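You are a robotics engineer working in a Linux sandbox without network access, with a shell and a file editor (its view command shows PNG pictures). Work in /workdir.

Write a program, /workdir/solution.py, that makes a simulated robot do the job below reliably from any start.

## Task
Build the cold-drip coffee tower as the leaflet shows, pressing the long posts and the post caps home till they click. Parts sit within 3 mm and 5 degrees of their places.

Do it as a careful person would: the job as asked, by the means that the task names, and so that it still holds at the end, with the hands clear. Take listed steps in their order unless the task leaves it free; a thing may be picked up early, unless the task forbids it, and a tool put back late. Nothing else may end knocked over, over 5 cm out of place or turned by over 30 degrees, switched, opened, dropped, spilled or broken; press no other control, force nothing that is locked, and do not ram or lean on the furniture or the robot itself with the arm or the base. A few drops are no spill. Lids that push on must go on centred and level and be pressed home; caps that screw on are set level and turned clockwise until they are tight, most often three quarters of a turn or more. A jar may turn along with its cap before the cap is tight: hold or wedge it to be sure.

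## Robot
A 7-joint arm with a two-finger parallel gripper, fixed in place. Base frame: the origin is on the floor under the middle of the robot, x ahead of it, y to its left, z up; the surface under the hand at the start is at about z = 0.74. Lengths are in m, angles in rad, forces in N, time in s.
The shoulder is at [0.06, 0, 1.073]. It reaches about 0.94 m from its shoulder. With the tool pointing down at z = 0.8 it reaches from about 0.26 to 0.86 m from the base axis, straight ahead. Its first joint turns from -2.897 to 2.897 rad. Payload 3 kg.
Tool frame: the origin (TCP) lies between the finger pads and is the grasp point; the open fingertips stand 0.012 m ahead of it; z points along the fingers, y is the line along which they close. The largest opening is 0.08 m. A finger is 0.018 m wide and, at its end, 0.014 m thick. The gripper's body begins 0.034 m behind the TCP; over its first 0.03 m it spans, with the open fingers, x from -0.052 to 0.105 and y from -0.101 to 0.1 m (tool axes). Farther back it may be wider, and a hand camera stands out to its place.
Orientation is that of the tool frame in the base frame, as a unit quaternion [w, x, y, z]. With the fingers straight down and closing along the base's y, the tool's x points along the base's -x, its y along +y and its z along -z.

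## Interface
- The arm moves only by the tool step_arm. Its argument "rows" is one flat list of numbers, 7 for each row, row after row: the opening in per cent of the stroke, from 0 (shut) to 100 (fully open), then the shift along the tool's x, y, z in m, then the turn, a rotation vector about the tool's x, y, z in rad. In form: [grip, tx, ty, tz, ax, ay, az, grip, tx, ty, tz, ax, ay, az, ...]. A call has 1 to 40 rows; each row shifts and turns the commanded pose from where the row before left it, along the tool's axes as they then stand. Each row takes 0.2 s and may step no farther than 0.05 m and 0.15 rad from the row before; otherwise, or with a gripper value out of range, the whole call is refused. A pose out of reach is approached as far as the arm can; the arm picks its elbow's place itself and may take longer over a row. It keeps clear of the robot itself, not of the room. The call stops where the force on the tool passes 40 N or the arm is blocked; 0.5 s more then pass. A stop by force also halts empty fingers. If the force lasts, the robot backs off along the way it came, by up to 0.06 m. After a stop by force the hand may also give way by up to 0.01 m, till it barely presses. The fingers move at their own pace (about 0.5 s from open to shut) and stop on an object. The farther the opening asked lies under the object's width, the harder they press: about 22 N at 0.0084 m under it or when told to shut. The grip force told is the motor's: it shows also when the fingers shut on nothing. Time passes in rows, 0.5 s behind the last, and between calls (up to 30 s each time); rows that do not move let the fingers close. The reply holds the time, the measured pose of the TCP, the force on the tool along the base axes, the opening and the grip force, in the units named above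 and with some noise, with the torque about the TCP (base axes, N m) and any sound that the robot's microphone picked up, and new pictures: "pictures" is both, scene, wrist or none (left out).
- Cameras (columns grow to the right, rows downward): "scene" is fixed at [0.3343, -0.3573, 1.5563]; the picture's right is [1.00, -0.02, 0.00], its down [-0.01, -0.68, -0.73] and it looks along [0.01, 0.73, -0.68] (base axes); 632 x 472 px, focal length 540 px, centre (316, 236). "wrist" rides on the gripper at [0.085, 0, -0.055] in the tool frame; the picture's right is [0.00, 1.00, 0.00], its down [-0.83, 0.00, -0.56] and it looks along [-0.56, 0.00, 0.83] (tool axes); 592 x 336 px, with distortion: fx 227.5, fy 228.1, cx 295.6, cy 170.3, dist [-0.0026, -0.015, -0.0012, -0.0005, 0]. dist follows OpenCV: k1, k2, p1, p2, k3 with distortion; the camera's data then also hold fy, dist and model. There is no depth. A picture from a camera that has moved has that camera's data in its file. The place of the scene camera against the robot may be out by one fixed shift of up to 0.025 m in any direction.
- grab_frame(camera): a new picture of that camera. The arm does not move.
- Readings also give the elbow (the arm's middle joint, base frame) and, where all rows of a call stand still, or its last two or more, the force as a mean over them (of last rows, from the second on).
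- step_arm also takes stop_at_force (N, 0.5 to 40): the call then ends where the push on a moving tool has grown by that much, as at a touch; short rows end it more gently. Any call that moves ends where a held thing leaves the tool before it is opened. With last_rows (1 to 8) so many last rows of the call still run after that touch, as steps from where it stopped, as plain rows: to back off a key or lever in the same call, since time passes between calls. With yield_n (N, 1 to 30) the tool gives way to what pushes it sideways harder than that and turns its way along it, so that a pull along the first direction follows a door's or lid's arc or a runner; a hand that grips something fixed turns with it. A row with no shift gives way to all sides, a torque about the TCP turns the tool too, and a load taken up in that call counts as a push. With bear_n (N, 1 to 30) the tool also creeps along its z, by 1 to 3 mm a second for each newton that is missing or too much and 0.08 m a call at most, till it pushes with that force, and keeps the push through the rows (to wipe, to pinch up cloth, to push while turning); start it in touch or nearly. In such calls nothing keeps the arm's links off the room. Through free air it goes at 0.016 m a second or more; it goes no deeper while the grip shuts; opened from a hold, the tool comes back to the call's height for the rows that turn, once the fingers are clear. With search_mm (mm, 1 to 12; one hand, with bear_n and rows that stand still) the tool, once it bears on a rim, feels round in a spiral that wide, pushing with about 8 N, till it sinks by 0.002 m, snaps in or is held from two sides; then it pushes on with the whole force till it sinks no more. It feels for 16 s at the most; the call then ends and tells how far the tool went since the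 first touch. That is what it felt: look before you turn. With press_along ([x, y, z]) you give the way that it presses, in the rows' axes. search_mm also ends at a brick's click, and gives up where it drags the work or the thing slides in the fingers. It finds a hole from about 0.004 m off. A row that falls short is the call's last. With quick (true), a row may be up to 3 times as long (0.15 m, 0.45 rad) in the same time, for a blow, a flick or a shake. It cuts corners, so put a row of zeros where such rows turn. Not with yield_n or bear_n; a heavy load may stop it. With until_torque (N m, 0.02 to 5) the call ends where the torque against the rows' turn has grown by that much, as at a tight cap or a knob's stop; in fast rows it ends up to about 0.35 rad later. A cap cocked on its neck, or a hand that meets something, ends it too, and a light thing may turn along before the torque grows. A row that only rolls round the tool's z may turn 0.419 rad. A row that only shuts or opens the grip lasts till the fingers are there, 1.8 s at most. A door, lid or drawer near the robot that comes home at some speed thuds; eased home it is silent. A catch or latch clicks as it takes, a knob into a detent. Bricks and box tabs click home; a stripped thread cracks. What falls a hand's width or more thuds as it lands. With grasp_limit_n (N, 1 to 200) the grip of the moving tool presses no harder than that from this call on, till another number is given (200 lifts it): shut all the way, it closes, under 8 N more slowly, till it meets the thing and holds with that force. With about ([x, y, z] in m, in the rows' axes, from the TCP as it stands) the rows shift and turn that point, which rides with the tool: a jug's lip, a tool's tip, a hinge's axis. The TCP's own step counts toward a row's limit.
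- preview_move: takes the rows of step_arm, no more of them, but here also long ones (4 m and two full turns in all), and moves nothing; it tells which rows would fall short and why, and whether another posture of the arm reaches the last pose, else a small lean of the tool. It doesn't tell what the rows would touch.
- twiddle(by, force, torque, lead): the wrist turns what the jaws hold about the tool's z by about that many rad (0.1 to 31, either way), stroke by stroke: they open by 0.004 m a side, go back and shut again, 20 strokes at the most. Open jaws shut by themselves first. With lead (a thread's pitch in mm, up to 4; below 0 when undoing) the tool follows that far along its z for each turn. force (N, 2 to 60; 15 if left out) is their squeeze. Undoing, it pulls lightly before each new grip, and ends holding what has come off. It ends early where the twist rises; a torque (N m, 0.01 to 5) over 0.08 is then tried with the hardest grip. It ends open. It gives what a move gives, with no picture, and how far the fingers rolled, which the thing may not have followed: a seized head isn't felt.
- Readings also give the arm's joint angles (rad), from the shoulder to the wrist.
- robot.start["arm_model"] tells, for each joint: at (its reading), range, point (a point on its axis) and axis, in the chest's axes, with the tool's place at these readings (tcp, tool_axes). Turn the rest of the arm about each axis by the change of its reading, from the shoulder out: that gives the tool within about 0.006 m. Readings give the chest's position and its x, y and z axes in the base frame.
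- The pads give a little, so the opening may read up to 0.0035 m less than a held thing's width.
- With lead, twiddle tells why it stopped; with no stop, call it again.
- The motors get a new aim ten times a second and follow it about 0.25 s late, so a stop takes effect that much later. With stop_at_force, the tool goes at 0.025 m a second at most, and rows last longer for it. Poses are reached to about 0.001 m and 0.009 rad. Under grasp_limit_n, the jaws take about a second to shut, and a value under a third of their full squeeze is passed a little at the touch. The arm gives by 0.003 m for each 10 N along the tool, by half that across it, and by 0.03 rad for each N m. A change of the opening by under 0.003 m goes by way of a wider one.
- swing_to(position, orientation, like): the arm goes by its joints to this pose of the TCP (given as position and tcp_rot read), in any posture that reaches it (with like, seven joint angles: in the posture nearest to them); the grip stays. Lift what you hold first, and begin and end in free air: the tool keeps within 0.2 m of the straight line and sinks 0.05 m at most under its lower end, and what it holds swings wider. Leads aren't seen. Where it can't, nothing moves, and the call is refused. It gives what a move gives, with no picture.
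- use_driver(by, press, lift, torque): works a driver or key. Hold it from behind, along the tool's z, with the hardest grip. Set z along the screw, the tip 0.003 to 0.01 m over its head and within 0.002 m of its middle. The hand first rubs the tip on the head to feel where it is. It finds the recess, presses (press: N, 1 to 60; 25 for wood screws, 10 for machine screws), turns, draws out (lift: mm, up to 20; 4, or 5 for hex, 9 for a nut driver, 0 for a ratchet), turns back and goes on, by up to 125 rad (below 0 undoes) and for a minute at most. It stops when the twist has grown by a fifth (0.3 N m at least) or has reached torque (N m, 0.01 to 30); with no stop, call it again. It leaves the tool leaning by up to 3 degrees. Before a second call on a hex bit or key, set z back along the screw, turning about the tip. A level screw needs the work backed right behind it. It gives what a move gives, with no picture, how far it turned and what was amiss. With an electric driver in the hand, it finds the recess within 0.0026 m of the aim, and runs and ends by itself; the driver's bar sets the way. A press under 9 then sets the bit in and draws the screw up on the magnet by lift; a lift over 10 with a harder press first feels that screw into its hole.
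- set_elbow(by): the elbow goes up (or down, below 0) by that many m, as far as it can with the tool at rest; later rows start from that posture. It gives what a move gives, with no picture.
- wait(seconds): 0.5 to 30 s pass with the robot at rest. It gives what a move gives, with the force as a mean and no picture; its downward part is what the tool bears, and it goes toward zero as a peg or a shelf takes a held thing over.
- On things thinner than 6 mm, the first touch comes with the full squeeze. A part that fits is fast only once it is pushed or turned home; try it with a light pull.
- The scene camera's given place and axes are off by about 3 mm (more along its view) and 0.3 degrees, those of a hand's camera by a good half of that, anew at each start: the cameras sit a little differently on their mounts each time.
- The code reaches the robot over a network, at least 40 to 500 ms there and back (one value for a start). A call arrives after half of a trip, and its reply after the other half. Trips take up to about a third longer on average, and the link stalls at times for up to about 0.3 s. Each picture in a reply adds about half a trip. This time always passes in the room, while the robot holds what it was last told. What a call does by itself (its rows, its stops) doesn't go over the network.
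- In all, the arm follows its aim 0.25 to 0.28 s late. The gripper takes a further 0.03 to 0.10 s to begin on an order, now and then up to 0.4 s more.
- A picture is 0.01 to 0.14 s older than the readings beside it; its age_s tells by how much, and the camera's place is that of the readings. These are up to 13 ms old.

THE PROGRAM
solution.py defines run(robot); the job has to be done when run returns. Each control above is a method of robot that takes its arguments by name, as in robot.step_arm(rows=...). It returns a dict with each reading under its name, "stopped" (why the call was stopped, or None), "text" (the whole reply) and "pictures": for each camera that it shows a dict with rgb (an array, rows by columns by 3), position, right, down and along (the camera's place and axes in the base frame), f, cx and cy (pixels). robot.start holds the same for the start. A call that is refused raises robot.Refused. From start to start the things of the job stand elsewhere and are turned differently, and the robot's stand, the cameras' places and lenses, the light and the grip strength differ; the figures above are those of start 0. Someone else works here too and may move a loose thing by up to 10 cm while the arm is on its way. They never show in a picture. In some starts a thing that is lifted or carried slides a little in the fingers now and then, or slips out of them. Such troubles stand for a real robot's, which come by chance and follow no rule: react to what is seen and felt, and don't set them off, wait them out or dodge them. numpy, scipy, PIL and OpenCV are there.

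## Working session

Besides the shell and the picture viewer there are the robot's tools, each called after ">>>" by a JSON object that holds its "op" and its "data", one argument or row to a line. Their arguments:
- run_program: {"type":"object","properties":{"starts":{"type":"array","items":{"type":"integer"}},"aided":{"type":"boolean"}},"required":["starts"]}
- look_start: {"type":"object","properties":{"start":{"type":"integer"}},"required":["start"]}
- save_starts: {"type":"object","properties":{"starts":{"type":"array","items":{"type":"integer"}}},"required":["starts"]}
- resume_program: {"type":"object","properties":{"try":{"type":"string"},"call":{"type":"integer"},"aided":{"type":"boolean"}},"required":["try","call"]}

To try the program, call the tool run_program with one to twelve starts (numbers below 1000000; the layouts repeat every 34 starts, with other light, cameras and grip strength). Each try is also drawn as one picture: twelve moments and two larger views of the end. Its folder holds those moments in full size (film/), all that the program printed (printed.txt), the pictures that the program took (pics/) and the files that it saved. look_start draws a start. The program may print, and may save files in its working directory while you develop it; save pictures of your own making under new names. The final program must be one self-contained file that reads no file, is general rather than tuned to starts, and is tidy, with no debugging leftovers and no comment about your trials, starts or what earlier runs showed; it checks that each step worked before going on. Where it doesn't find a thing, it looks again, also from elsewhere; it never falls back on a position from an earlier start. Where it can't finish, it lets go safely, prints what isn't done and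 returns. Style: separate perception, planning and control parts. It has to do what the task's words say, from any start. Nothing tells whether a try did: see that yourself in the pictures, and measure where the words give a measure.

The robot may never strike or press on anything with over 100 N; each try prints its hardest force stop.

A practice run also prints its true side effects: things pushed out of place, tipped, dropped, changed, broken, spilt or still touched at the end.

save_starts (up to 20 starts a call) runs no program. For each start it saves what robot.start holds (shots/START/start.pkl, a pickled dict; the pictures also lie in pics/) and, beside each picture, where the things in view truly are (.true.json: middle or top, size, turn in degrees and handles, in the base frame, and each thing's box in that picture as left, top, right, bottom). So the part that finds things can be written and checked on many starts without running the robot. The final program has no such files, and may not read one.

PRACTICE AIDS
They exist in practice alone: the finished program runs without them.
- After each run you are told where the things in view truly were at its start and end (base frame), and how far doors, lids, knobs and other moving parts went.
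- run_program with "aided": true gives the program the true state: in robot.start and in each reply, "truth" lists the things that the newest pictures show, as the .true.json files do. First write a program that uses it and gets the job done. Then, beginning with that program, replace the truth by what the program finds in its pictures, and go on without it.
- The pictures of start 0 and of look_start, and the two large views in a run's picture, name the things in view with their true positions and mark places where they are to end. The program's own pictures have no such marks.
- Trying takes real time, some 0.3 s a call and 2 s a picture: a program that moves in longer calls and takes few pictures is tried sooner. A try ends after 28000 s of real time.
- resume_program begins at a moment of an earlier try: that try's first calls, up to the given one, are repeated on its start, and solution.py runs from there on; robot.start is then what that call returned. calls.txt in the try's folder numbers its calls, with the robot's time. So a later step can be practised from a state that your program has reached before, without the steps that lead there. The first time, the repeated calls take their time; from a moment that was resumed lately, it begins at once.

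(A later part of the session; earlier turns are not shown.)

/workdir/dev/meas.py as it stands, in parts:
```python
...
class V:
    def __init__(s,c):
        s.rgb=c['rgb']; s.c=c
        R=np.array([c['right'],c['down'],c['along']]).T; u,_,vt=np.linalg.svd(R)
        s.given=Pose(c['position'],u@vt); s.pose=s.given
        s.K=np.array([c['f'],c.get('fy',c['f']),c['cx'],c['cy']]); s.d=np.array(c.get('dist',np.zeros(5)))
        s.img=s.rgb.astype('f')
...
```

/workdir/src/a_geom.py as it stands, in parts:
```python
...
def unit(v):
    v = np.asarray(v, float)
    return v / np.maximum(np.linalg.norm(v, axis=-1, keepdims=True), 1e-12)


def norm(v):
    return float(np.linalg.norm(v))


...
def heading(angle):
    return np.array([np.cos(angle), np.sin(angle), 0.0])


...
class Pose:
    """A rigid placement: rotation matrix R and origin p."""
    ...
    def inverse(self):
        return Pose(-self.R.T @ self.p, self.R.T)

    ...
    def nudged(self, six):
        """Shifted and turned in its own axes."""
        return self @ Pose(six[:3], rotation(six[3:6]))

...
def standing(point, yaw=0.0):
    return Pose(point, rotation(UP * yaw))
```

>>> {"op": "run_program", "data": {
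  "starts": [0,2,4],
  "aided": true
}}

```text
start 0: the program ran to its end; ended at 111 s after 109 calls; force stops 0; side effects: none; picture: runs/008_start0/film.png
truly, at the start (base frame, m): tower base middle [0.413, 0.434, 0.751], turned -43.0 degrees; short post middle [0.544, 0.336, 0.822], turned -32.0 degrees; short post middle [0.591, 0.306, 0.822], turned -32.0 degrees; short post middle [0.639, 0.276, 0.822], turned -32.0 degrees; round shelf middle [0.289, 0.687, 0.746], turned -44.0 degrees; round shelf middle [-0.057, 0.729, 0.746], turned 21.0 degrees; glass carafe middle [0.512, 0.233, 0.792], turned 8.0 degrees; funnel lid middle [0.278, 0.376, 0.75], turned 48.0 degrees; grounds cylinder middle [0.467, 0.107, 0.777], turned 148.0 degrees; filter disc middle [0.129, 0.574, 0.769], turned -62.0 degrees; shower lid middle [0.042, 0.499, 0.749], turned -53.0 degrees; water flask middle [0.643, 0.104, 0.792], turned 35.0 degrees; flask lid middle [0.2, 0.827, 0.75], turned 119.0 degrees; valve needle middle [0.683, 0.247, 0.807], turned -32.0 degrees; long post middle [0.589, 0.373, 0.839], turned -32.0 degrees; post cap middle [0.222, 0.403, 0.751], turned 125.0 degrees
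truly, at the end (base frame, m): tower base middle [0.413, 0.434, 0.751], turned -43.0 degrees; short post middle [0.544, 0.336, 0.822], turned -32.0 degrees; short post middle [0.591, 0.306, 0.822], turned -32.0 degrees; short post middle [0.639, 0.276, 0.822], turned -32.0 degrees; round shelf middle [0.289, 0.687, 0.746], turned -44.0 degrees; round shelf middle [-0.057, 0.729, 0.746], turned 21.0 degrees; glass carafe middle [0.512, 0.233, 0.792], turned 8.0 degrees; funnel lid middle [0.278, 0.376, 0.75], turned 48.0 degrees; grounds cylinder middle [0.467, 0.107, 0.777], turned 148.0 degrees; filter disc middle [0.129, 0.574, 0.769], turned -62.0 degrees; shower lid middle [0.042, 0.499, 0.749], turned -53.0 degrees; water flask middle [0.643, 0.104, 0.792], turned 35.0 degrees; flask lid middle [0.2, 0.827, 0.75], turned 119.0 degrees; valve needle middle [0.683, 0.247, 0.807], turned -32.0 degrees; long post middle [0.589, 0.373, 0.839], turned -32.0 degrees; post cap middle [0.222, 0.403, 0.751], turned 125.0 degrees
v p [0.369  0.3779 0.9591] err [ 1.3 -0.4 -0.9] [0. 0. 3.] F [ 0.7 -0.1 -0.6] T [-0.03, -0.02, 0.02] w 0.0802 0.1 t 3.4
v p [0.4063 0.4256 0.9598] err [-0.1 -0.3 -0.2] [-3. -3.  1.] F [-0.4 -1.   1.6] T [-0.02, 0.04, -0.01] w 0.0802 0.0 t 4.5
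v p [0.3303 0.3336 0.9587] err [-0.4  0.7 -1.3] [-0. -0.  0.] F [-0.1  0.2 -0.5] T [0.0, -0.02, -0.02] w 0.0802 0.1 t 6.1
v p [0.3413 0.4326 0.9589] err [ 0.1 -0.3 -1.1] [ 0. -2.  1.] F [-0.2  0.1  0.7] T [0.0, -0.04, -0.01] w 0.0802 0.1 t 8.2
v p [0.3659 0.4895 0.9593] err [-0.1  1.2 -0.7] [-4.  2. -3.] F [-0.4  0.6  0. ] T [0.0, 0.0, 0.02] w 0.0802 0.1 t 10.2
v p [0.4821 0.5093 0.9594] err [ 0.3  2.  -0.6] [ 3. -3.  2.] F [ 0.2 -1.  -0.2] T [-0.02, 0.01, 0.02] w 0.0802 0.1 t 12.3
v p [0.4252 0.3637 0.9601] err [-1.3  0.2  0.1] [ 3. -3.  3.] F [-0.3 -0.6 -0.1] T [0.04, 0.01, 0.04] w 0.0802 0.1 t 16.8
v p [0.4755 0.4001 0.9599] err [-0.2  1.  -0.1] [-2. -6. -1.] F [-0.1  0.5 -0.1] T [0.03, 0.04, 0.02] w 0.0802 0.1 t 19.6
v p [0.4704 0.5162 0.9593] err [-0.4 -0.1 -0.7] [0. 3. 1.] F [0.  0.5 0.1] T [-0.02, 0.04, 0.0] w 0.0802 0.0 t 20.9
v p [0.2982 0.5303 0.9603] err [-0.3 -0.6  0.3] [-0. -2. -2.] F [ 0.2 -1.5  0.1] T [-0.02, 0.02, 0.02] w 0.0802 0.1 t 24.2
v p [0.5316 0.3436 0.9599] err [ 0.4  2.  -0.1] [0. 3. 2.] F [-0.6  1.2  0.4] T [0.01, -0.02, -0.02] w 0.0802 0.0 t 26.2
v p [0.327  0.3263 1.038 ] err [ 1.7  0.1 -1. ] [ 1. -2.  4.] F [ 0.7 -0.2  0.8] T [0.01, 0.03, 0.02] w 0.0802 0.0 t 28.1
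long mean [-0.   1.2  0.   3.  -1.7  1.5] sd [1.1  0.65 0.13 1.63 2.81 1.71]
8 mean [ 0.2  0.5 -0.2  1.3 -2.3  1.7] sd [0.5  0.78 0.78 1.8  1.89 2.13]
4 mean [ 0.   0.9  0.2  3.  -2.7  0.2] sd [0.6  0.39 0.35 1.29 2.29 1.57]
2 mean [ 0.5  1.  -0.   2.   0.8  2. ] sd [0.5  0.62 0.44 1.15 1.57 2.16]
8x3 mean [ 1.2  1.3 -0.   2.3  0.  -0.3] sd [0.39 0.56 0.53 1.6  1.83 1.97]
8s mean [ 0.5  0.9 -0.6  3.3 -0.7  2.3] sd [0.86 0.39 0.49 1.11 1.97 2.43]
16 mean [ 0.7  1.2  0.3  4.5 -2.2  3.5] sd [0.7  0.71 0.56 0.76 2.27 2.14]

start 2: the program ran to its end; ended at 133 s after 109 calls; force stops 0; side effects: none; picture: runs/008_start2/film.png
truly, at the start (base frame, m): tower base middle [0.51, 0.494, 0.751], turned -33.0 degrees; short post middle [0.663, 0.431, 0.822], turned -66.0 degrees; short post middle [0.687, 0.38, 0.822], turned -66.0 degrees; short post middle [0.71, 0.329, 0.822], turned -66.0 degrees; round shelf middle [0.371, 0.663, 0.746], turned -47.0 degrees; round shelf middle [0.087, 0.74, 0.746], turned -11.0 degrees; glass carafe middle [0.511, 0.274, 0.792], turned -49.0 degrees; funnel lid middle [0.315, 0.368, 0.75], turned 154.0 degrees; grounds cylinder middle [0.625, 0.253, 0.777], turned 140.0 degrees; filter disc middle [0.303, 0.515, 0.769], turned 62.0 degrees; shower lid middle [0.177, 0.556, 0.749], turned -177.0 degrees; water flask middle [0.577, 0.143, 0.792], turned -156.0 degrees; flask lid middle [0.285, 0.801, 0.75], turned 27.0 degrees; valve needle middle [0.731, 0.28, 0.807], turned -66.0 degrees; long post middle [0.722, 0.438, 0.839], turned -66.0 degrees; post cap middle [0.475, 0.201, 0.751], turned 91.0 degrees
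truly, at the end (base frame, m): tower base middle [0.51, 0.494, 0.751], turned -33.0 degrees; short post middle [0.663, 0.431, 0.822], turned -66.0 degrees; short post middle [0.687, 0.38, 0.822], turned -66.0 degrees; short post middle [0.71, 0.329, 0.822], turned -66.0 degrees; round shelf middle [0.371, 0.663, 0.746], turned -47.0 degrees; round shelf middle [0.087, 0.74, 0.746], turned -11.0 degrees; glass carafe middle [0.511, 0.274, 0.792], turned -49.0 degrees; funnel lid middle [0.315, 0.368, 0.75], turned 154.0 degrees; grounds cylinder middle [0.625, 0.253, 0.777], turned 140.0 degrees; filter disc middle [0.303, 0.515, 0.769], turned 62.0 degrees; shower lid middle [0.177, 0.556, 0.749], turned -177.0 degrees; water flask middle [0.577, 0.143, 0.792], turned -156.0 degrees; flask lid middle [0.285, 0.801, 0.75], turned 27.0 degrees; valve needle middle [0.731, 0.28, 0.807], turned -66.0 degrees; long post middle [0.722, 0.438, 0.839], turned -66.0 degrees; post cap middle [0.475, 0.201, 0.751], turned 91.0 degrees
v p [0.4617 0.4397 0.9589] err [ 0.1 -1.2 -1.1] [ 3.  3. -0.] F [ 0.1  0.3 -0.3] T [0.02, 0.02, 0.01] w 0.0797 0.1 t 4.4
v p [0.5043 0.4861 0.9606] err [ 1.3 -0.2  0.6] [ 1. -3. -1.] F [0.7 0.4 2. ] T [-0.04, 0.06, -0.02] w 0.0797 0.0 t 5.8
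v p [0.4233 0.3973 0.9605] err [ 1.1 -0.3  0.5] [2. 2. 1.] F [ 1.1 -0.3  0.7] T [0.01, 0.02, 0.01] w 0.0797 0.1 t 8.4
v p [0.4385 0.4971 0.9602] err [0.2 0.2 0.2] [-4.  2. -3.] F [-0.4  0.3  0.4] T [0.0, -0.01, 0.01] w 0.0797 0.2 t 10.7
v p [0.4661 0.5511 0.9596] err [-0.   0.3 -0.4] [-2.  1.  7.] F [-0.6  0.2  0. ] T [0.02, 0.01, -0.02] w 0.0797 0.0 t 13.9
v p [0.5817 0.5637 0.9595] err [-1.1  0.4 -0.5] [ 1. -1.  3.] F [ 0.2  0.1 -1. ] T [0.0, 0.02, 0.0] w 0.0797 0.1 t 15.6
v p [0.5195 0.4223 0.96  ] err [-0.1 -0.5  0. ] [ 0. -3.  3.] F [-0.6  0.6  0.2] T [0.01, 0.02, 0.01] w 0.0797 0.1 t 20.4
v p [0.5711 0.4568 0.9604] err [0.4 1.2 0.4] [-1. -4.  7.] F [-0.3  0.6 -0.5] T [-0.02, -0.04, 0.0] w 0.0797 0.1 t 22.7
v p [0.5735 0.5735 0.9601] err [1.2 0.6 0.1] [ 2.  2. -2.] F [ 0.3  0.1 -0.1] T [0.02, 0.01, 0.01] w 0.0797 0.1 t 25.1
v p [0.4014 0.5967 0.9601] err [ 0.3 -0.5  0.1] [ 2. -6. -4.] F [-0.5 -0.4 -0.3] T [0.01, -0.03, 0.02] w 0.0797 0.0 t 28.7
v p [0.6232 0.3968 0.9599] err [ 0.4  1.7 -0.1] [ 3. -5.  0.] F [-0.6 -0.3  0.3] T [0.0, 0.02, 0.0] w 0.0797 0.0 t 31.8
v p [0.4162 0.3917 1.0381] err [-0.2  0.5 -0.9] [ 3. -3.  4.] F [0.1 0.3 0.5] T [0.01, -0.04, 0.02] w 0.0797 0.0 t 33.8
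long mean [-0.   0.2  0.3  3.2 -4.2  0. ] sd [0.63 0.58 0.71 2.54 1.34 1.91]
8 mean [ 0.2  0.5  0.5  2.  -2.7  1.7] sd [0.22 0.5  0.15 1.15 2.87 1.6 ]
4 mean [-0.2  0.2  0.1  2.7 -2.2  1.2] sd [0.36 0.32 0.41 1.97 2.79 1.77]
2 mean [ 0.1  0.5  0.4  1.5 -1.   2. ] sd [0.38 0.23 0.47 2.75 1.91 1.63]
8x3 mean [-0.2  1.5  0.1  3.  -1.3  2.2] sd [0.32 0.32 0.23 2.45 2.49 2.97]
8s mean [-0.1  1.4 -0.   1.7 -0.5  1.8] sd [0.34 0.48 0.25 2.49 2.43 2.54]
16 mean [-0.6  1.4 -0.   2.2 -1.7  1.8] sd [0.45 0.33 0.3  1.34 2.36 1.95]

start 4: the program ran to its end; ended at 109 s after 109 calls; force stops 0; side effects: none; picture: runs/008_start4/film.png
truly, at the start (base frame, m): tower base middle [0.425, 0.315, 0.751], turned -131.0 degrees; short post middle [0.589, 0.297, 0.822], turned -46.0 degrees; short post middle [0.627, 0.256, 0.822], turned -46.0 degrees; short post middle [0.666, 0.216, 0.822], turned -46.0 degrees; round shelf middle [0.26, 0.463, 0.746], turned -59.0 degrees; round shelf middle [-0.013, 0.564, 0.746], turned 147.0 degrees; glass carafe middle [0.444, 0.01, 0.792], turned 175.0 degrees; funnel lid middle [0.185, 0.302, 0.75], turned 101.0 degrees; grounds cylinder middle [0.535, 0.194, 0.777], turned -124.0 degrees; filter disc middle [0.258, 0.233, 0.769], turned 108.0 degrees; shower lid middle [0.118, 0.372, 0.749], turned -61.0 degrees; water flask middle [0.706, -0.091, 0.792], turned -7.0 degrees; flask lid middle [0.203, 0.659, 0.75], turned -51.0 degrees; valve needle middle [0.703, 0.178, 0.807], turned -46.0 degrees; long post middle [0.641, 0.323, 0.839], turned -46.0 degrees; post cap middle [0.34, 0.194, 0.751], turned 134.0 degrees
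truly, at the end (base frame, m): tower base middle [0.425, 0.315, 0.751], turned -131.0 degrees; short post middle [0.589, 0.297, 0.822], turned -46.0 degrees; short post middle [0.627, 0.256, 0.822], turned -46.0 degrees; short post middle [0.666, 0.216, 0.822], turned -46.0 degrees; round shelf middle [0.26, 0.463, 0.746], turned -59.0 degrees; round shelf middle [-0.013, 0.564, 0.746], turned 147.0 degrees; glass carafe middle [0.444, 0.01, 0.792], turned 175.0 degrees; funnel lid middle [0.185, 0.302, 0.75], turned 101.0 degrees; grounds cylinder middle [0.535, 0.194, 0.777], turned -124.0 degrees; filter disc middle [0.258, 0.233, 0.769], turned 108.0 degrees; shower lid middle [0.118, 0.372, 0.749], turned -61.0 degrees; water flask middle [0.706, -0.091, 0.792], turned -7.0 degrees; flask lid middle [0.203, 0.659, 0.75], turned -51.0 degrees; valve needle middle [0.703, 0.178, 0.807], turned -46.0 degrees; long post middle [0.641, 0.323, 0.839], turned -46.0 degrees; post cap middle [0.34, 0.194, 0.751], turned 134.0 degrees
v p [0.3706 0.268  0.9595] err [-0.  -0.1 -0.5] [-3.  1. -1.] F [ 0.5 -0.2  0.5] T [-0.02, -0.01, -0.01] w 0.0799 0.1 t 3.5
v p [0.4171 0.3081 0.9599] err [-0.  -0.1 -0.1] [-0.  3. -1.] F [ 0.5 -0.3  0. ] T [0.02, -0.02, 0.03] w 0.0799 0.0 t 4.5
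v p [0.3258 0.2295 0.9598] err [-0.5 -0.3 -0.2] [ 3. -5. -3.] F [ 0.2 -0.5  0.4] T [-0.02, -0.01, -0.01] w 0.0799 0.0 t 6.0
v p [0.3539 0.327  0.9597] err [-0.2  0.5 -0.3] [-2. -2. -1.] F [-1.1  0.5  0.2] T [-0.01, 0.01, 0.03] w 0.0799 0.1 t 8.0
v p [0.3885 0.3779 0.9597] err [ 0.3  1.2 -0.3] [ 3.  1. -2.] F [ 0.6  0.  -0.8] T [-0.03, -0.04, 0.02] w 0.0799 0.1 t 10.0
v p [0.5055 0.3758 0.9595] err [-0.1  0.7 -0.5] [-1. -1.  2.] F [-0.3  0.5  0.3] T [0.0, -0.02, -0.01] w 0.0799 0.1 t 11.3
v p [0.4259 0.2442 0.9602] err [-0.1  1.   0.2] [ 4. -1.  7.] F [0.1 0.2 0.5] T [0.01, -0.02, 0.03] w 0.0799 0.0 t 15.7
v p [0.4814 0.2698 0.9607] err [0.8 0.2 0.7] [3. 1. 5.] F [ 0.8  0.8 -0.4] T [0.0, 0.02, -0.01] w 0.0799 0.1 t 17.9
v p [0.4964 0.3864 0.9601] err [0.1 0.5 0.1] [ 3. -3.  2.] F [ 0.  -0.4  0.7] T [0.05, 0.02, 0.04] w 0.0799 0.0 t 19.4
v p [0.3286 0.4309 0.96  ] err [-0.6  0.4  0. ] [ 1. -6. -2.] F [-0.5 -0.5  1. ] T [0.01, -0.02, -0.01] w 0.0799 0.1 t 22.6
v p [0.5245 0.2034 0.959 ] err [-0.7  0.1 -1. ] [ 5. -2.  3.] F [0.7 0.  1.2] T [-0.05, 0.02, -0.01] w 0.0799 0.2 t 24.7
v p [0.3199 0.2242 1.038 ] err [ 0.1  0.  -1. ] [ 3. -9. -1.] F [ 0.6  0.7 -0.8] T [0.01, -0.01, 0.01] w 0.0799 0.1 t 26.3
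long mean [ 0.8  0.8  0.3  0.2 -1.5  1.2] sd [0.73 0.51 0.51 2.41 2.06 1.57]
8 mean [ 0.5  0.3 -0.4  1.  -0.2 -0.5] sd [0.27 0.37 0.13 1.   1.95 1.5 ]
4 mean [ 0.7  0.5 -0.3  3.  -3.2  0.5] sd [0.56 0.4  0.4  2.52 2.79 2.87]
2 mean [ 0.1  1.  -0.   1.7 -1.7  1.5] sd [0.39 0.25 0.38 0.94 1.97 1.5 ]
8x3 mean [ 0.4  1.4 -0.2  2.8 -3.5  2.3] sd [0.49 0.31 0.41 1.95 1.26 1.8 ]
8s mean [ 0.1  1.3 -0.3  2.5 -2.5  1.3] sd [0.35 0.2  0.24 3.15 2.22 3.25]
16 mean [ 0.3  1.2 -0.4  1.5 -2.8  3.5] sd [0.27 0.17 0.38 2.99 1.95 1.98]
```

```bash
cd /workdir; cat > src/b_shape.py <<'E'


# ============================================================== the kit

class Lathe:
    """A solid of revolution. Its section is a closed polygon of (radius, height) corners in mm, counter-clockwise.

    Its edges in a picture are its silhouettes and the rings at the corners listed in marks.
    """

    def __init__(self, section, marks=(), centre=(0, 0, 0), clear=False, hollow=False):
        self.corners = np.array(section, float) * MM
        self.marks, self.clear, self.hollow = marks, clear, hollow
        self.centre = np.array(centre, float) * MM
        sides = np.roll(self.corners, -1, 0) - self.corners
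        self.normals = unit(np.c_[sides[:, 1], -sides[:, 0]])
        self.low, self.high = self.corners[:, 1].min(), self.corners[:, 1].max()
        self.radius = self.corners[:, 0].max()
        self.cell = 0.25 * MM
        cells = np.round((self.corners - [0, self.low]) / self.cell).astype(np.int32) + [0, 4]
        filled = np.zeros((cells[:, 1].max() + 5, cells[:, 0].max() + 5), np.uint8)
        self.filled = cv2.erode(cv2.fillPoly(filled, [cells], 1), np.ones((3, 3), np.uint8)) > 0

    def hides(self, points, eye):
        """Which of the points lie behind this solid, seen from the eye."""
        if self.clear or self.hollow:
            return np.zeros(len(points), bool)
        start = points - self.centre
        ray = unit(eye - points)
        flat = np.maximum((ray[:, :2] ** 2).sum(1), 1e-9)
        mid = -(start[:, :2] * ray[:, :2]).sum(1) / flat
        half = np.sqrt(np.maximum(mid ** 2 - ((start[:, :2] ** 2).sum(1) - self.radius ** 2) / flat, 0))
        rise = np.where(np.abs(ray[:, 2]) < 1e-6, 1e-6, ray[:, 2])
        ends = np.sort([(self.low - start[:, 2]) / rise, (self.high - start[:, 2]) / rise], 0)
        first = np.maximum(np.maximum(mid - half, ends[0]), 0)
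        last = np.minimum(np.minimum(mid + half, ends[1]), np.linalg.norm(eye - points, axis=1))
        hidden = np.zeros(len(points), bool)
        met = last > first
        along = first[met, None] + (last - first)[met, None] * np.linspace(0.02, 0.98, 24)
        path = start[met, None] + along[..., None] * ray[met, None]
        row = np.clip((path[..., 2] - self.low) / self.cell + 4.5, 0, self.filled.shape[0] - 1).astype(int)
        col = np.clip(np.hypot(path[..., 0], path[..., 1]) / self.cell + 0.5, 0, self.filled.shape[1] - 1).astype(int)
        hidden[met] = self.filled[row, col].any(1)
        return hidden

    def edges(self, eye, spacing):
        """Points on the edges seen from the eye, their tangents and the outward directions there."""
        eye = eye - self.centre
        found = []
        for i, (r, z) in enumerate(self.corners):
            before, after = self.normals[i - 1], self.normals[i]
            r1, z1 = self.corners[(i + 1) % len(self.corners)]
            convex = before[0] * after[1] - before[1] * after[0] > 0
            if r > 0 and (i in self.marks or (convex and not self.hollow)):
                angle = np.linspace(0, 2 * np.pi, max(12, int(2 * np.pi * r / spacing)), endpoint=False)
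                out = np.c_[np.cos(angle), np.sin(angle), 0 * angle]
                ring = r * out + z * UP
                facing = [((n[0] * out + n[1] * UP) * (eye - ring)).sum(1) > 0 for n in (before, after)]
                keep = facing[0] ^ facing[1]
                if i in self.marks:
                    keep = facing[0] | facing[1] | self.clear
                both = before + after
                found.append((ring[keep], np.cross(UP, out)[keep], (both[0] * out + both[1] * UP)[keep]))
            if after[0] > 0.05 and max(r, r1) > 0 and not self.hollow:
                cosine = (r + after[1] / after[0] * (z - eye[2])) / max(np.hypot(*eye[:2]), 1e-9)
                if abs(cosine) < 1:
                    for side in (-1, 1):
                        out = heading(np.arctan2(eye[1], eye[0]) + side * np.arccos(cosine))
                        a, b = r * out + z * UP, r1 * out + z1 * UP
                        count = max(1, int(norm(np.cross(b - a, unit(eye - a))) / spacing))
                        line = a + (np.arange(count)[:, None] + 0.5) / count * (b - a)
                        found.append((line, np.tile(unit(b - a), (count, 1)),
                                      np.tile(after[0] * out + after[1] * UP, (count, 1))))
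        points, tangents, outward = (np.vstack(column) for column in zip(*found))
        return points + self.centre, tangents, outward


def solid(*outer, **options):
    """A lathe that is filled up to its axis, from its outer corners, bottom to top."""
    return Lathe([*outer, (0, outer[-1][1]), (0, outer[0][1])], **options)


def bore(radius, top, centre):
    """The mouth of a hole."""
    return Lathe([(radius + 1, top), (radius, top), (radius, top - 1)], marks=(1,), centre=centre, hollow=True)
E
cat > src/d_view.py <<'E'


# ============================================================== perception

class View:
    """A picture with its camera. A hand camera's view also knows the tool's pose and the fingers in it."""

    def __init__(self, picture, tool=None, opening=None):
        left, _, right = np.linalg.svd(np.array([picture['right'], picture['down'], picture['along']]).T)
        self.given = Pose(picture['position'], left @ right)
        self.camera = self.given
        self.tool, self.opening = tool, opening
        self.focal = np.array([picture['f'], picture.get('fy', picture['f'])])
        self.middle = np.array([picture['cx'], picture['cy']])
        self.dist = np.array(picture.get('dist', np.zeros(5)), float)
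        self.rgb = np.asarray(picture['rgb']).astype(np.float32)
        self.smooth = cv2.GaussianBlur(self.rgb, (0, 0), 0.7)
        self.usable = np.zeros(self.rgb.shape[:2], np.uint8)
        self.usable[3:-3, 3:-3] = 1
        if tool is not None:
            self.mask_fingers()

    def mask_fingers(self):
        to_camera = self.given.inverse() @ self.tool
        pad = [(x, y, z) for x in (-11, 11) for y in (-0.5, 16) for z in (-8, 14)]
        shank = [(x, y, z) for x in (-12, 12) for y, z in ((8, -4), (17, -4), (12, -22), (29, -22), (12, -40), (29, -40))]
        for side in (-1, 1):
            for piece in (pad, shank):
                corners = (np.array(piece) * MM + [0, self.opening / 2, 0]) * [1, side, 1]
                hull = cv2.convexHull(self.pixels(to_camera(corners)).round().astype(np.int32))
                cv2.fillConvexPoly(self.usable, hull, 0)

    def pixels(self, q):
        """Pixels of points given in the camera's axes. Points far outside the field land outside the picture."""
        xy = q[..., :2] / np.maximum(q[..., 2:], 1e-3)
        x, y = xy[..., 0], xy[..., 1]
        r = np.minimum(x * x + y * y, 3.0)
        k1, k2, p1, p2, k3 = self.dist
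        gain = 1 + r * (k1 + r * (k2 + r * k3))
        inside = x * x + y * y < 3.0
        bent = np.stack([x * gain + inside * (2 * p1 * x * y + p2 * (r + 2 * x * x)),
                         y * gain + inside * (2 * p2 * x * y + p1 * (r + 2 * y * y))], -1)
        return bent * self.focal + self.middle

    def project(self, points):
        return self.pixels(self.camera.inverse()(points))

    def rays(self, pixels):
        matrix = np.array([[self.focal[0], 0, self.middle[0]], [0, self.focal[1], self.middle[1]], [0, 0, 1]])
        xy = cv2.undistortPoints(np.array(pixels, float).reshape(-1, 1, 2), matrix, self.dist)[:, 0]
        return unit(np.c_[xy, np.ones(len(xy))] @ self.camera.R.T)

    def sees(self, pixels):
        return sample(self.usable, pixels, cv2.INTER_NEAREST) > 0


def sample(image, pixels, how=cv2.INTER_LINEAR):
    """The image's values at an array of pixels of any shape."""
    flat = np.clip(pixels.reshape(-1, 2), -1e4, 1e4).astype(np.float32)
    count = len(flat)
    grid = np.resize(flat, (count // 1024 + 1, 1024, 2)) if count else np.zeros((1, 1, 2), np.float32)
    values = cv2.remap(image, grid, None, how)
    return values.reshape(-1, *image.shape[2:])[:count].reshape(*pixels.shape[:-1], *image.shape[2:])


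@dataclass
class Trace:
    """A shape's expected edge points in one view, and where the picture has an edge near each."""
    points: np.ndarray
    normals: np.ndarray
    pixels: np.ndarray
    found: np.ndarray = None
    strength: np.ndarray = None


def outline(view, lathes, in_camera, screens=(), gap=2.5):
    """The visible edge points of lathes that have the given pose in the camera's axes.

    screens are pairs (lathes, pose in the camera's axes) of other things that may stand in front.
    """
    eye = in_camera.inverse().p
    spacing = gap * max(norm(eye - lathes[0].centre - UP * lathes[0].high / 2), 0.06) / view.focal[0]
    points, tangents, outward = (np.vstack(c) for c in zip(*(lathe.edges(eye, spacing) for lathe in lathes)))
    keep = view.sees(view.pixels(in_camera(points)))
    for lathe in lathes:
        keep[keep] = ~lathe.hides(points[keep], eye)
    for others, pose in screens:
        there = pose.inverse()
        for lathe in others:
            keep[keep] = ~lathe.hides((there @ in_camera)(points[keep]), there.p)
    points, tangents, outward = points[keep], tangents[keep], outward[keep]
    pixels = view.pixels(in_camera(points))
    along = unit(view.pixels(in_camera(points + 1e-4 * tangents)) - pixels)
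    normals = np.c_[along[:, 1], -along[:, 0]]
    flip = ((view.pixels(in_camera(points + 1e-4 * outward)) - pixels) * normals).sum(1) < 0
    normals[flip] *= -1
    return Trace(points, normals, pixels)


def match_edges(view, trace, reach):
    """Finds the clearest edge across each point of the trace, within reach pixels."""
    steps = np.arange(-reach - 1.5, reach + 1.51, 0.5)
    along = trace.normals[:, ::-1] * [1, -1]
    spots = trace.pixels[:, None] + steps[:, None] * trace.normals[:, None]
    profile = sum(sample(view.smooth, spots + k * along[:, None], cv2.INTER_CUBIC) for k in (-0.8, 0.8)) / 2
    level = profile.mean((1, 2))[:, None] + 40
    slope = np.linalg.norm(profile[:, 4:] - profile[:, :-4], axis=2) / level
    slope *= view.sees(spots[:, 4:]) & view.sees(spots[:, :-4])
    middle, offsets = slope[:, 1:-1], steps[3:-3]
    peak = (middle >= slope[:, :-2]) & (middle > slope[:, 2:]) & (slope[:, :-2] > 0) & (slope[:, 2:] > 0)
    best = np.argmax(peak * np.sqrt(middle) * np.exp(-0.5 * (offsets / reach) ** 2), 1)
    rows = np.arange(len(best))
    a, b, c = (slope[rows, best + k] for k in range(3))
    offset = offsets[best] + 0.25 * (a - c) / np.minimum(a - 2 * b + c, -1e-9) * peak[rows, best]
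    trace.found = trace.pixels + offset[:, None] * trace.normals
    trace.strength = b * peak[rows, best]


@dataclass
class Fit:
    x: np.ndarray
    support: float
    count: int
    spread: np.ndarray
    traces: list = field(default_factory=list)


FAINT_EDGE = 0.035


def fit_edges(sightings, sigma, reaches=(5, 3, 2, 1.5), start=None, mean=None):
    """Finds the parameters for which modelled edges lie on the pictures' edges.

    A sighting is (view, lathes, placing, screens); placing(x) is the lathes' pose in the camera's axes.
    sigma is the spread expected of each parameter about mean, which is zero if left out.
    """
    sigma = np.append(sigma, 0.3)
    x = np.append(np.zeros(len(sigma) - 1) if start is None else start, 0.0)
    mean = np.append(np.zeros(len(sigma) - 1) if mean is None else mean, 0.0)

    def misses(x):
        return np.concatenate([((view.pixels(placing(x[:-1])(t.points)) - t.found) * t.normals).sum(1) + x[-1]
                               for (view, _, placing, _), t in zip(sightings, traces)])

    for reach in reaches:
        traces = [outline(view, lathes, placing(x[:-1]), screens) for view, lathes, placing, screens in sightings]
        if sum(len(t.points) for t in traces) < 8:
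            return Fit(x[:-1], 0.0, 0, sigma[:-1])
        for (view, *_), trace in zip(sightings, traces):
            match_edges(view, trace, reach)
        strength = np.concatenate([t.strength for t in traces])
        trust = np.clip((strength - FAINT_EDGE) / 0.15, 0, 1)
        miss = misses(x)
        slopes = np.array([(misses(x + 1e-3 * step) - miss) / 1e-3 for step in np.diag(sigma)]).T
        move = np.zeros(len(x))
        for scale in np.geomspace(reach, max(0.25 * reach, 0.45), 5):
            weight = trust / (1 + ((miss + slopes @ move) / scale) ** 2) ** 2
            normal = slopes.T @ (weight[:, None] * slopes) + np.eye(len(x))
            move = -np.linalg.solve(normal, slopes.T @ (weight * miss) + (x - mean) / sigma)
        x = x + move * sigma
    good = (np.abs(miss + slopes @ move) < 1.0) & (strength > FAINT_EDGE)
    spread = np.sqrt(np.diag(np.linalg.inv(normal))) * sigma
    return Fit(x[:-1], float(good.mean()), len(good), spread[:-1], traces)
E
cat > dev/P.py <<'E'
import pickle,sys,os
_src=''.join(open('/workdir/src/'+f).read() for f in sorted(os.listdir('/workdir/src')) if f.endswith('.py'))
exec(compile(_src,'all','exec'))
def load(f):
    c=pickle.load(open(f,'rb'))
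    return View(c,Pose(c['tcp'],c['R']),c.get('w',.08)) if 'dist' in c else View(c)
def draw(view,traces,sc=3,pad=25,gam=.75):
    px=np.vstack([t.pixels for t in traces]); lo=np.maximum(px.min(0)-pad,0).astype(int); hi=(px.max(0)+pad).astype(int)
    im=np.clip((view.rgb/255)**gam*270,0,255).astype('uint8')[lo[1]:hi[1],lo[0]:hi[0],::-1]
    im=cv2.resize(im,None,fx=sc,fy=sc,interpolation=cv2.INTER_CUBIC)
    for t in traces:
        for i,p in enumerate(t.pixels):
            ok=t.found is None or (t.strength[i]>FAINT_EDGE and norm(t.found[i]-p)<1)
            cv2.circle(im,tuple(np.round(((p-lo+.5)*sc-.5)*16).astype(int)),16,(0,255,0) if ok else (0,0,255),-1,cv2.LINE_AA,4)
    return im
def tile(ims,cols,out='/workdir/view/a.png',maxw=1800):
    h=max(i.shape[0] for i in ims);w=max(i.shape[1] for i in ims)
    ims=[cv2.copyMakeBorder(i,0,h-i.shape[0],0,w-i.shape[1],0) for i in ims]
    while len(ims)%cols: ims.append(ims[0]*0)
    m=np.vstack([np.hstack(ims[i:i+cols]) for i in range(0,len(ims),cols)])
    if m.shape[1]>maxw: m=cv2.resize(m,None,fx=maxw/m.shape[1],fy=maxw/m.shape[1],interpolation=cv2.INTER_AREA)
    cv2.imwrite(out,m)
np.set_printoptions(precision=2,suppress=True,linewidth=170)
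E
cat > dev/cal.py <<'E'
import sys; sys.path.insert(0,'/workdir/dev')
from P import *
def basem(R=84,ring=65,rh=5.2,rp=39.5,zf=16):
    return [Lathe([(R,0),(R,22),(rp,22),(rp,zf),(0,zf),(0,0)])]+[bore(rh,22,ring*heading(k*120*DEG)) for k in range(3)]
for s,c,yaw in((0,(.413,.434),-43),(2,(.51,.494),-33),(4,(.425,.315),-131)):
    vs=[load(f'runs/008_start{s}/cal{k}.pkl') for k in range(12)]
    best=None
    for dy in (0,30,60,90):
        P0=standing([*c,.74],(yaw+dy)*DEG)
        f=fit_edges([(v,basem()[1:],lambda x,v=v:v.given.inverse()@P0.nudged([*x[:2],0,0,0,x[2]]),()) for v in vs[:3]],[.003,.003,.05])
        if best is None or f.support>best[0]: best=f.support,P0,dy
    P0=best[1]; M=basem()
    S=[(v,M,lambda x,v=v:v.given.nudged(x[4:]).inverse()@P0.nudged([*x[:3],0,0,x[3]]),()) for v in vs]
    f=fit_edges(S,[.003,.003,.003,.05]+[.003]*3+[.005]*3,reaches=(5,3,2,1.5,1.5))
    print(s,best[2],f.support,f.count,f.x*1e3,f.spread*1e3)
    # per-ring radial residuals in mm
    rows=[]
    for (v,_,pl,_),t in zip(S,f.traces):
        m=((t.found-v.pixels(pl(f.x)(t.points)))*t.normals).sum(1); r=np.hypot(*t.points[:,:2].T)*1e3; z=t.points[:,2]*1e3; ok=t.strength>.1
        ang=np.round(np.arctan2(t.points[:,1],t.points[:,0])/(120*DEG))*120*DEG
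        hole=(r>55)&(r<75); outer=r>65
        rows.append([np.median(m[ok&q]) if (ok&q).any() else np.nan for q in((r>80)&(z>21),(r>80)&(z<1),(r<45),hole&(r>68),hole&(r<62))]+[np.std(m[ok&(r>80)&(z>21)])])
    print(np.array(rows))
tile([draw(v,[t],3) for v,t in zip(vs[:6],f.traces)],3)
E
python3 dev/cal.py
```

```text
0 90 0.8766756032171582 2611 [-0.92  0.76 -0.51 -2.82  0.49  0.51 -2.54 -2.86 -0.68  0.49] [0.07 0.06 0.32 3.8  0.3  0.46 0.32 1.46 0.86 0.67]
[[-0.24 -0.75 -0.45 -0.26  1.16  0.11]
 [-0.05   nan -0.41 -0.2   1.41  0.13]
 [-0.28 -1.02 -0.5  -0.15  1.09  0.2 ]
 [-0.21 -0.96 -0.41  0.01  1.24  0.24]
 [-0.29 -0.43 -0.55 -0.08  1.3   0.28]
 [-0.15 -1.12 -0.19  0.01  1.42  0.15]
 [-0.3  -0.54 -0.48 -0.19  1.24  0.14]
 [-0.27 -0.58 -0.54 -0.16  1.26  0.25]
 [-0.26 -0.54 -0.42 -0.04  1.24  0.23]
 [-0.38 -0.43 -0.58 -0.05  1.31  0.4 ]
 [-0.17 -0.59 -0.54 -0.19  1.23  0.15]
 [-0.25 -0.67 -0.39 -0.02  0.88  0.14]]
2 90 0.9207317073170732 2624 [-0.24  1.42 -0.84 -6.1  -0.17  0.74 -0.75 -1.51  0.89  0.86] [0.06 0.06 0.31 2.77 0.29 0.43 0.31 1.42 0.84 0.64]
[[-0.23 -0.67 -0.58 -0.47  0.98  0.13]
 [-0.08   nan -0.18 -0.39  0.96  0.1 ]
 [-0.35 -0.91 -0.64 -0.34  0.99  0.2 ]
 [-0.23 -0.65 -0.57 -0.24  1.01  0.21]
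 [-0.27 -0.47 -0.56 -0.14  0.95  0.24]
 [-0.21 -0.98 -0.47 -0.35  0.9   0.25]
 [-0.4  -0.49 -0.73 -0.26  0.74  0.2 ]
 [-0.24 -0.9  -0.41 -0.4   0.82  0.19]
 [-0.2  -0.57 -0.29 -0.4   0.95  0.14]
 [-0.4  -0.32 -0.73 -0.33  0.84  0.36]
 [-0.34 -0.5  -0.54 -0.41  0.83  0.17]
 [-0.35 -0.38 -0.56 -0.12  0.76  0.18]]
4 90 0.8865979381443299 2619 [ 0.19  0.91 -1.81 -7.49  0.21  1.17  0.23 -4.07 -1.32  1.98] [0.06 0.07 0.35 2.98 0.34 0.49 0.35 1.59 0.99 0.72]
[[-0.02 -0.74 -0.45 -0.41  1.02  0.1 ]
 [-0.05   nan -0.35 -0.53  0.92  0.33]
 [-0.46 -0.84 -0.83 -0.36  0.82  0.22]
 [-0.29 -0.64 -0.77 -0.26  1.09  0.34]
 [-0.28 -0.31 -0.74 -0.23  1.2   0.28]
 [-0.05 -1.23 -0.47 -0.32  1.16  0.17]
 [-0.16 -0.39 -0.84 -0.28  0.7   0.71]
 [-0.15 -0.48 -0.67 -0.39  1.05  0.19]
 [ 0.39 -0.86 -0.1  -0.59  1.02  0.37]
 [-0.27 -0.4  -0.62 -0.21  1.04  0.35]
 [-0.42 -0.1  -0.79 -0.34  1.23  0.35]
 [-0.38 -0.32 -0.69  0.01  0.84  0.23]]
```

View /workdir/view/a.png

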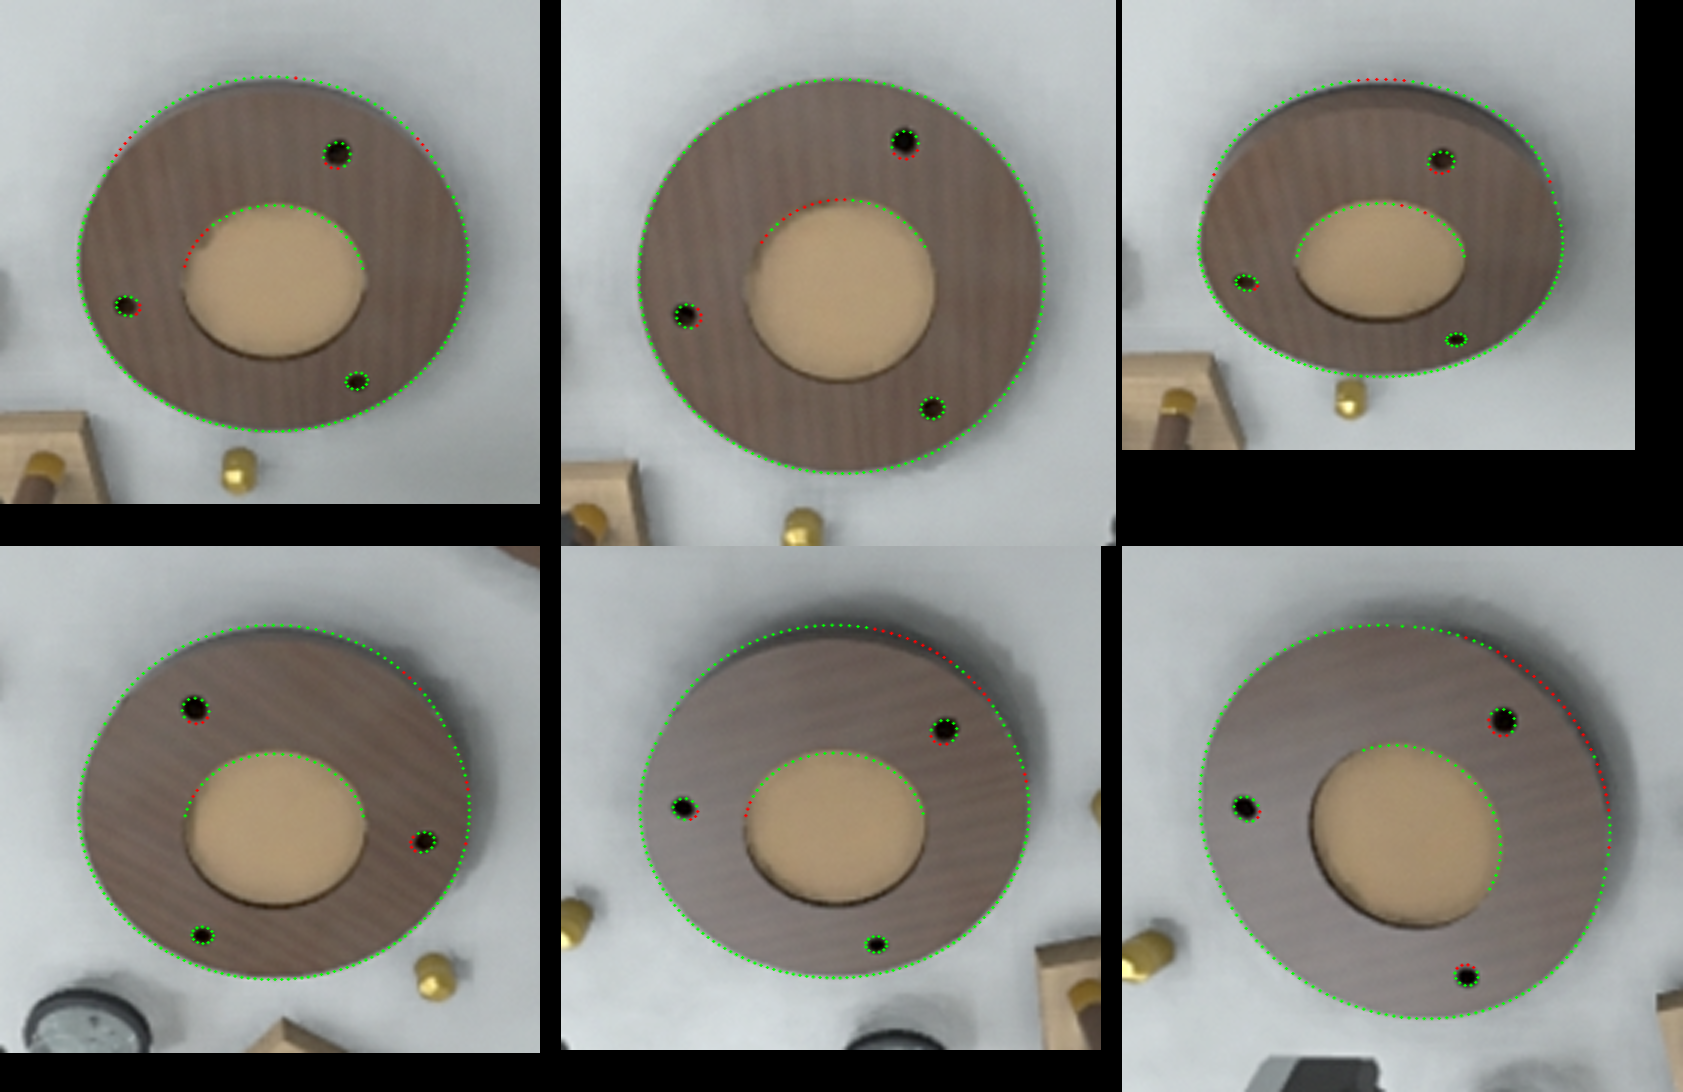

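```bash
cd /workdir; cat > dev/cal.py <<'E'
import sys; sys.path.insert(0,'/workdir/dev')
from P import *
class Def(Pose):
    def __init__(s,P,d): s.p,s.R,s.d=P.p,P.R,d
    def __call__(s,q):
        q=q.copy(); r=np.hypot(*q[:,:2].T); out=q*[1,1,0]/r[:,None]; z=q[:,2]; d=s.d
        hole=(r>.055)&(r<.075); ang=np.round(np.arctan2(q[:,1],q[:,0])/(120*DEG))*120*DEG; hc=np.c_[np.cos(ang),np.sin(ang),0*ang]
        dq=((r>.08)&(z>.01))[:,None]*out*d[0]+((r>.08)&(z<.01))[:,None]*(UP*d[1])+(r<.045)[:,None]*out*d[2]+hole[:,None]*(hc*d[3]+unit((q-hc*.066)*[1,1,0])*d[4])
        return (q+dq)@s.R.T+s.p
def basem(R=84,ring=66,rh=5,rp=39.5,zf=16):
    return [Lathe([(R,1),(R,22),(rp,22),(rp,zf),(0,zf),(0,1)])]+[bore(rh,22,ring*heading(k*120*DEG)) for k in range(3)]
for gam in (1,1.6,2.2):
  for s,c,yaw in((0,(.413,.434),-43),(2,(.51,.494),-33),(4,(.425,.315),-131)):
    vs=[load(f'runs/008_start{s}/cal{k}.pkl') for k in range(12)]
    for v in vs: v.smooth=cv2.GaussianBlur(((v.rgb/140)**gam*140).astype('f'),(0,0),.7)
    P0=standing([*c,.74],(yaw+90)*DEG); M=basem()
    S=[(v,M,lambda x,v=v:Def(v.given.nudged(x[4:10]).inverse()@P0.nudged([*x[:3],0,0,x[3]]),x[10:]),()) for v in vs]
    f=fit_edges(S,[.003,.003,.003,.05]+[.003]*3+[.005]*3+[.003]*5,reaches=(5,3,2,1.5,1.5))
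    m=[((t.found-v.pixels(pl(f.x)(t.points)))*t.normals).sum(1)[t.strength>.1] for (v,_,pl,_),t in zip(S,f.traces)]
    m=np.concatenate(m)
    print(gam,s,round(f.support,2),f.x*1e3,'bias %.2f mad %.2f'%(np.median(m),np.median(abs(m-np.median(m)))))
E
python3 dev/cal.py
```

```text
1 0 0.95 [-0.96  0.7  -1.1  -3.54  0.4   0.46 -2.46 -2.68 -0.49  0.49  0.26  1.66  0.17  0.1  -0.91] bias -0.25 mad 0.12
1 2 0.97 [-0.31  1.42 -1.49 -7.12 -0.26  0.3  -0.94 -2.59  1.11  0.93  0.3   1.3   0.32  0.12 -0.41] bias -0.20 mad 0.13
1 4 0.94 [ 0.23  0.82 -2.51 -7.76  0.24  0.79 -0.04 -5.1  -1.48  2.4   0.45  1.16  0.41  0.29 -0.55] bias -0.19 mad 0.19
1.6 0 0.95 [-0.95  0.7  -1.07 -4.    0.44  0.59 -2.47 -2.25 -0.6   0.35  0.32  1.44  0.16  0.12 -0.3 ] bias -0.15 mad 0.12
1.6 2 0.96 [-0.31  1.42 -1.5  -7.3  -0.23  0.33 -0.92 -2.41  1.03  0.88  0.34  1.2   0.31  0.11 -0.13] bias -0.17 mad 0.12
1.6 4 0.94 [ 0.24  0.81 -2.51 -7.74  0.26  0.89 -0.02 -4.72 -1.54  2.34  0.49  1.01  0.4   0.27 -0.17] bias -0.14 mad 0.19
2.2 0 0.95 [-0.94  0.7  -1.05 -4.06  0.46  0.66 -2.48 -1.97 -0.67  0.28  0.38  1.21  0.13  0.12  0.12] bias -0.06 mad 0.12
2.2 2 0.96 [-0.31  1.42 -1.51 -7.34 -0.23  0.36 -0.89 -2.27  1.01  0.82  0.37  1.11  0.29  0.1   0.08] bias -0.13 mad 0.12
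2.2 4 0.94 [ 0.25  0.82 -2.47 -7.8   0.32  0.96 -0.03 -4.48 -1.72  2.29  0.53  0.84  0.4   0.26  0.1 ] bias -0.10 mad 0.19
```

```bash
cd /workdir; python3 - <<'E'
import re
s=open('src/d_view.py').read()
s=s.replace("self.smooth = cv2.GaussianBlur(self.rgb, (0, 0), 0.7)","self.light = cv2.GaussianBlur((self.rgb / 255) ** 2.2, (0, 0), 0.7)")
s=s.replace("sample(view.smooth,","sample(view.light,")
s=s.replace("""    level = profile.mean((1, 2))[:, None] + 40
    slope = np.linalg.norm(profile[:, 4:] - profile[:, :-4], axis=2) / level
""","""    level = 2.2 * (np.maximum(profile.mean(1, keepdims=True), 0) + 0.02) ** 0.55 * 0.8
    slope = np.linalg.norm((profile[:, 4:] - profile[:, :-4]) / level, axis=2)
""")
open('src/d_view.py','w').write(s)
E
cat > dev/cal2.py <<'E'
import sys; sys.path.insert(0,'/workdir/dev')
from P import *
class Def(Pose):
    def __init__(s,P,d): s.p,s.R,s.d=P.p,P.R,d
    def __call__(s,q):
        q=q.copy(); r=np.hypot(*q[:,:2].T); z=q[:,2]; d=s.d
        dq=((r>.08)&(z>.01))[:,None]*UP*d[0]+((r>.08)&(z<.01))[:,None]*(UP*d[1])+(r<.045)[:,None]*q*[1,1,0]/r[:,None]*d[2]
        o=(q+dq)@s.R.T+s.p
        rr=(o[:,:2]**2).sum(1)/o[:,2]**2
        o[:,0]*=1+d[3]+d[5]*rr; o[:,1]*=1+d[3]+d[4]+d[5]*rr
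        o[:,:2]+=d[6:8]*o[:,2:]
        return o
def basem(R=84,ring=66,rh=5.1,rp=39.5,zf=16):
    return [Lathe([(R,2),(R,22),(rp,22),(rp,zf),(0,zf),(0,2)])]+[bore(rh,22,ring*heading(k*120*DEG)) for k in range(3)]
for free in (0,1):
  for s,c,yaw in((0,(.413,.434),-43),(2,(.51,.494),-33),(4,(.425,.315),-131)):
    vs=[load(f'runs/008_start{s}/cal{k}.pkl') for k in range(12)]
    P0=standing([*c,.74],(yaw+90)*DEG); M=basem()
    S=[(v,M,lambda x,v=v:Def(v.given.nudged(x[4:10]).inverse()@P0.nudged([*x[:3],0,0,x[3]]),x[10:]),()) for v in vs]
    f=fit_edges(S,[.003,.003,.003,.05]+[.003]*3+[.005]*3+[.003]*3+[.01 if free else 1e-6]*5,reaches=(5,3,2,1.5,1.5))
    m=[((t.found-v.pixels(pl(f.x)(t.points)))*t.normals).sum(1)[t.strength>.1] for (v,_,pl,_),t in zip(S,f.traces)]
    m=np.concatenate(m)
    print(s,round(f.support,2),f.x*1e3,'bias %.2f mad %.2f'%(np.median(m),np.median(abs(m-np.median(m)))))
  print(f.spread*1e3)
# per view offsets
for v,t,(_,_,pl,_) in zip(vs,f.traces,S):
    m=((t.found-v.pixels(pl(f.x)(t.points)))*t.normals).sum(1); ok=t.strength>.1
    print(np.linalg.lstsq(np.c_[t.normals,np.ones(len(m))][ok],m[ok],rcond=None)[0], np.percentile(t.strength,[10,50,90]))
E
python3 dev/cal2.py
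```

```text
0 0.93 [-0.94  0.69 -1.   -3.97  0.53  0.67 -2.18 -1.98 -0.86  0.11  0.15  0.85  0.29 -0.    0.   -0.   -0.   -0.  ] bias 0.02 mad 0.12
2 0.96 [-0.31  1.42 -1.52 -7.21 -0.18  0.27 -0.76 -2.8   0.93  0.71  0.43  0.77  0.36  0.    0.   -0.   -0.   -0.  ] bias -0.06 mad 0.12
4 0.93 [ 0.25  0.85 -2.66 -7.45  0.49  0.64  0.47 -5.4  -2.24  1.61  0.59  0.64  0.47  0.    0.   -0.    0.   -0.  ] bias -0.01 mad 0.19
[0.06 0.07 0.34 2.02 0.33 0.47 0.35 1.53 0.97 0.71 0.27 0.46 0.14 0.   0.   0.   0.   0.  ]
0 0.93 [-0.93  0.7  -0.79 -3.17 -0.32  0.37 -1.22 -1.1  -1.18  0.04  0.26  0.8   0.25 -2.82  0.18 -2.85 -3.25 -2.25] bias 0.00 mad 0.11
2 0.96 [-0.28  1.42 -1.3  -6.6  -0.98 -0.14 -0.03 -1.05  0.55  0.68  0.49  0.76  0.32 -2.31  0.97 -2.3  -3.17 -3.52] bias -0.07 mad 0.11
4 0.92 [ 0.28  0.88 -2.05 -8.32  1.16  0.09  0.35 -2.11 -1.36  2.16  0.54  0.75  0.4  -0.15  3.04 -3.62  3.19 -6.18] bias -0.03 mad 0.18
[0.06 0.07 0.37 2.01 0.53 0.52 1.48 3.15 0.92 0.7  0.28 0.5  0.15 5.01 1.55 2.02 1.72 3.39]
[ 0.08  0.31 -0.05] [0.15 0.26 0.48]
[-0.33 -0.09  0.04] [0.15 0.3  0.48]
[ 0.04 -0.12 -0.06] [0.13 0.31 0.52]
[ 0.34 -0.03 -0.07] [0.06 0.27 0.51]
[ 0.14 -0.17 -0.03] [0.04 0.23 0.44]
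[-0.15  0.19 -0.18] [0.06 0.27 0.35]
[-0.96  0.08 -0.01] [0.15 0.34 0.41]
[ 0.15  0.12 -0.03] [0.11 0.27 0.46]
[ 0.38  0.76 -0.01] [0.06 0.22 0.45]
[ 0.02 -0.02 -0.04] [0.07 0.23 0.46]
[-0.17 -0.22  0.  ] [0.13 0.29 0.37]
[0.01 0.03 0.  ] [0.15 0.29 0.46]
```

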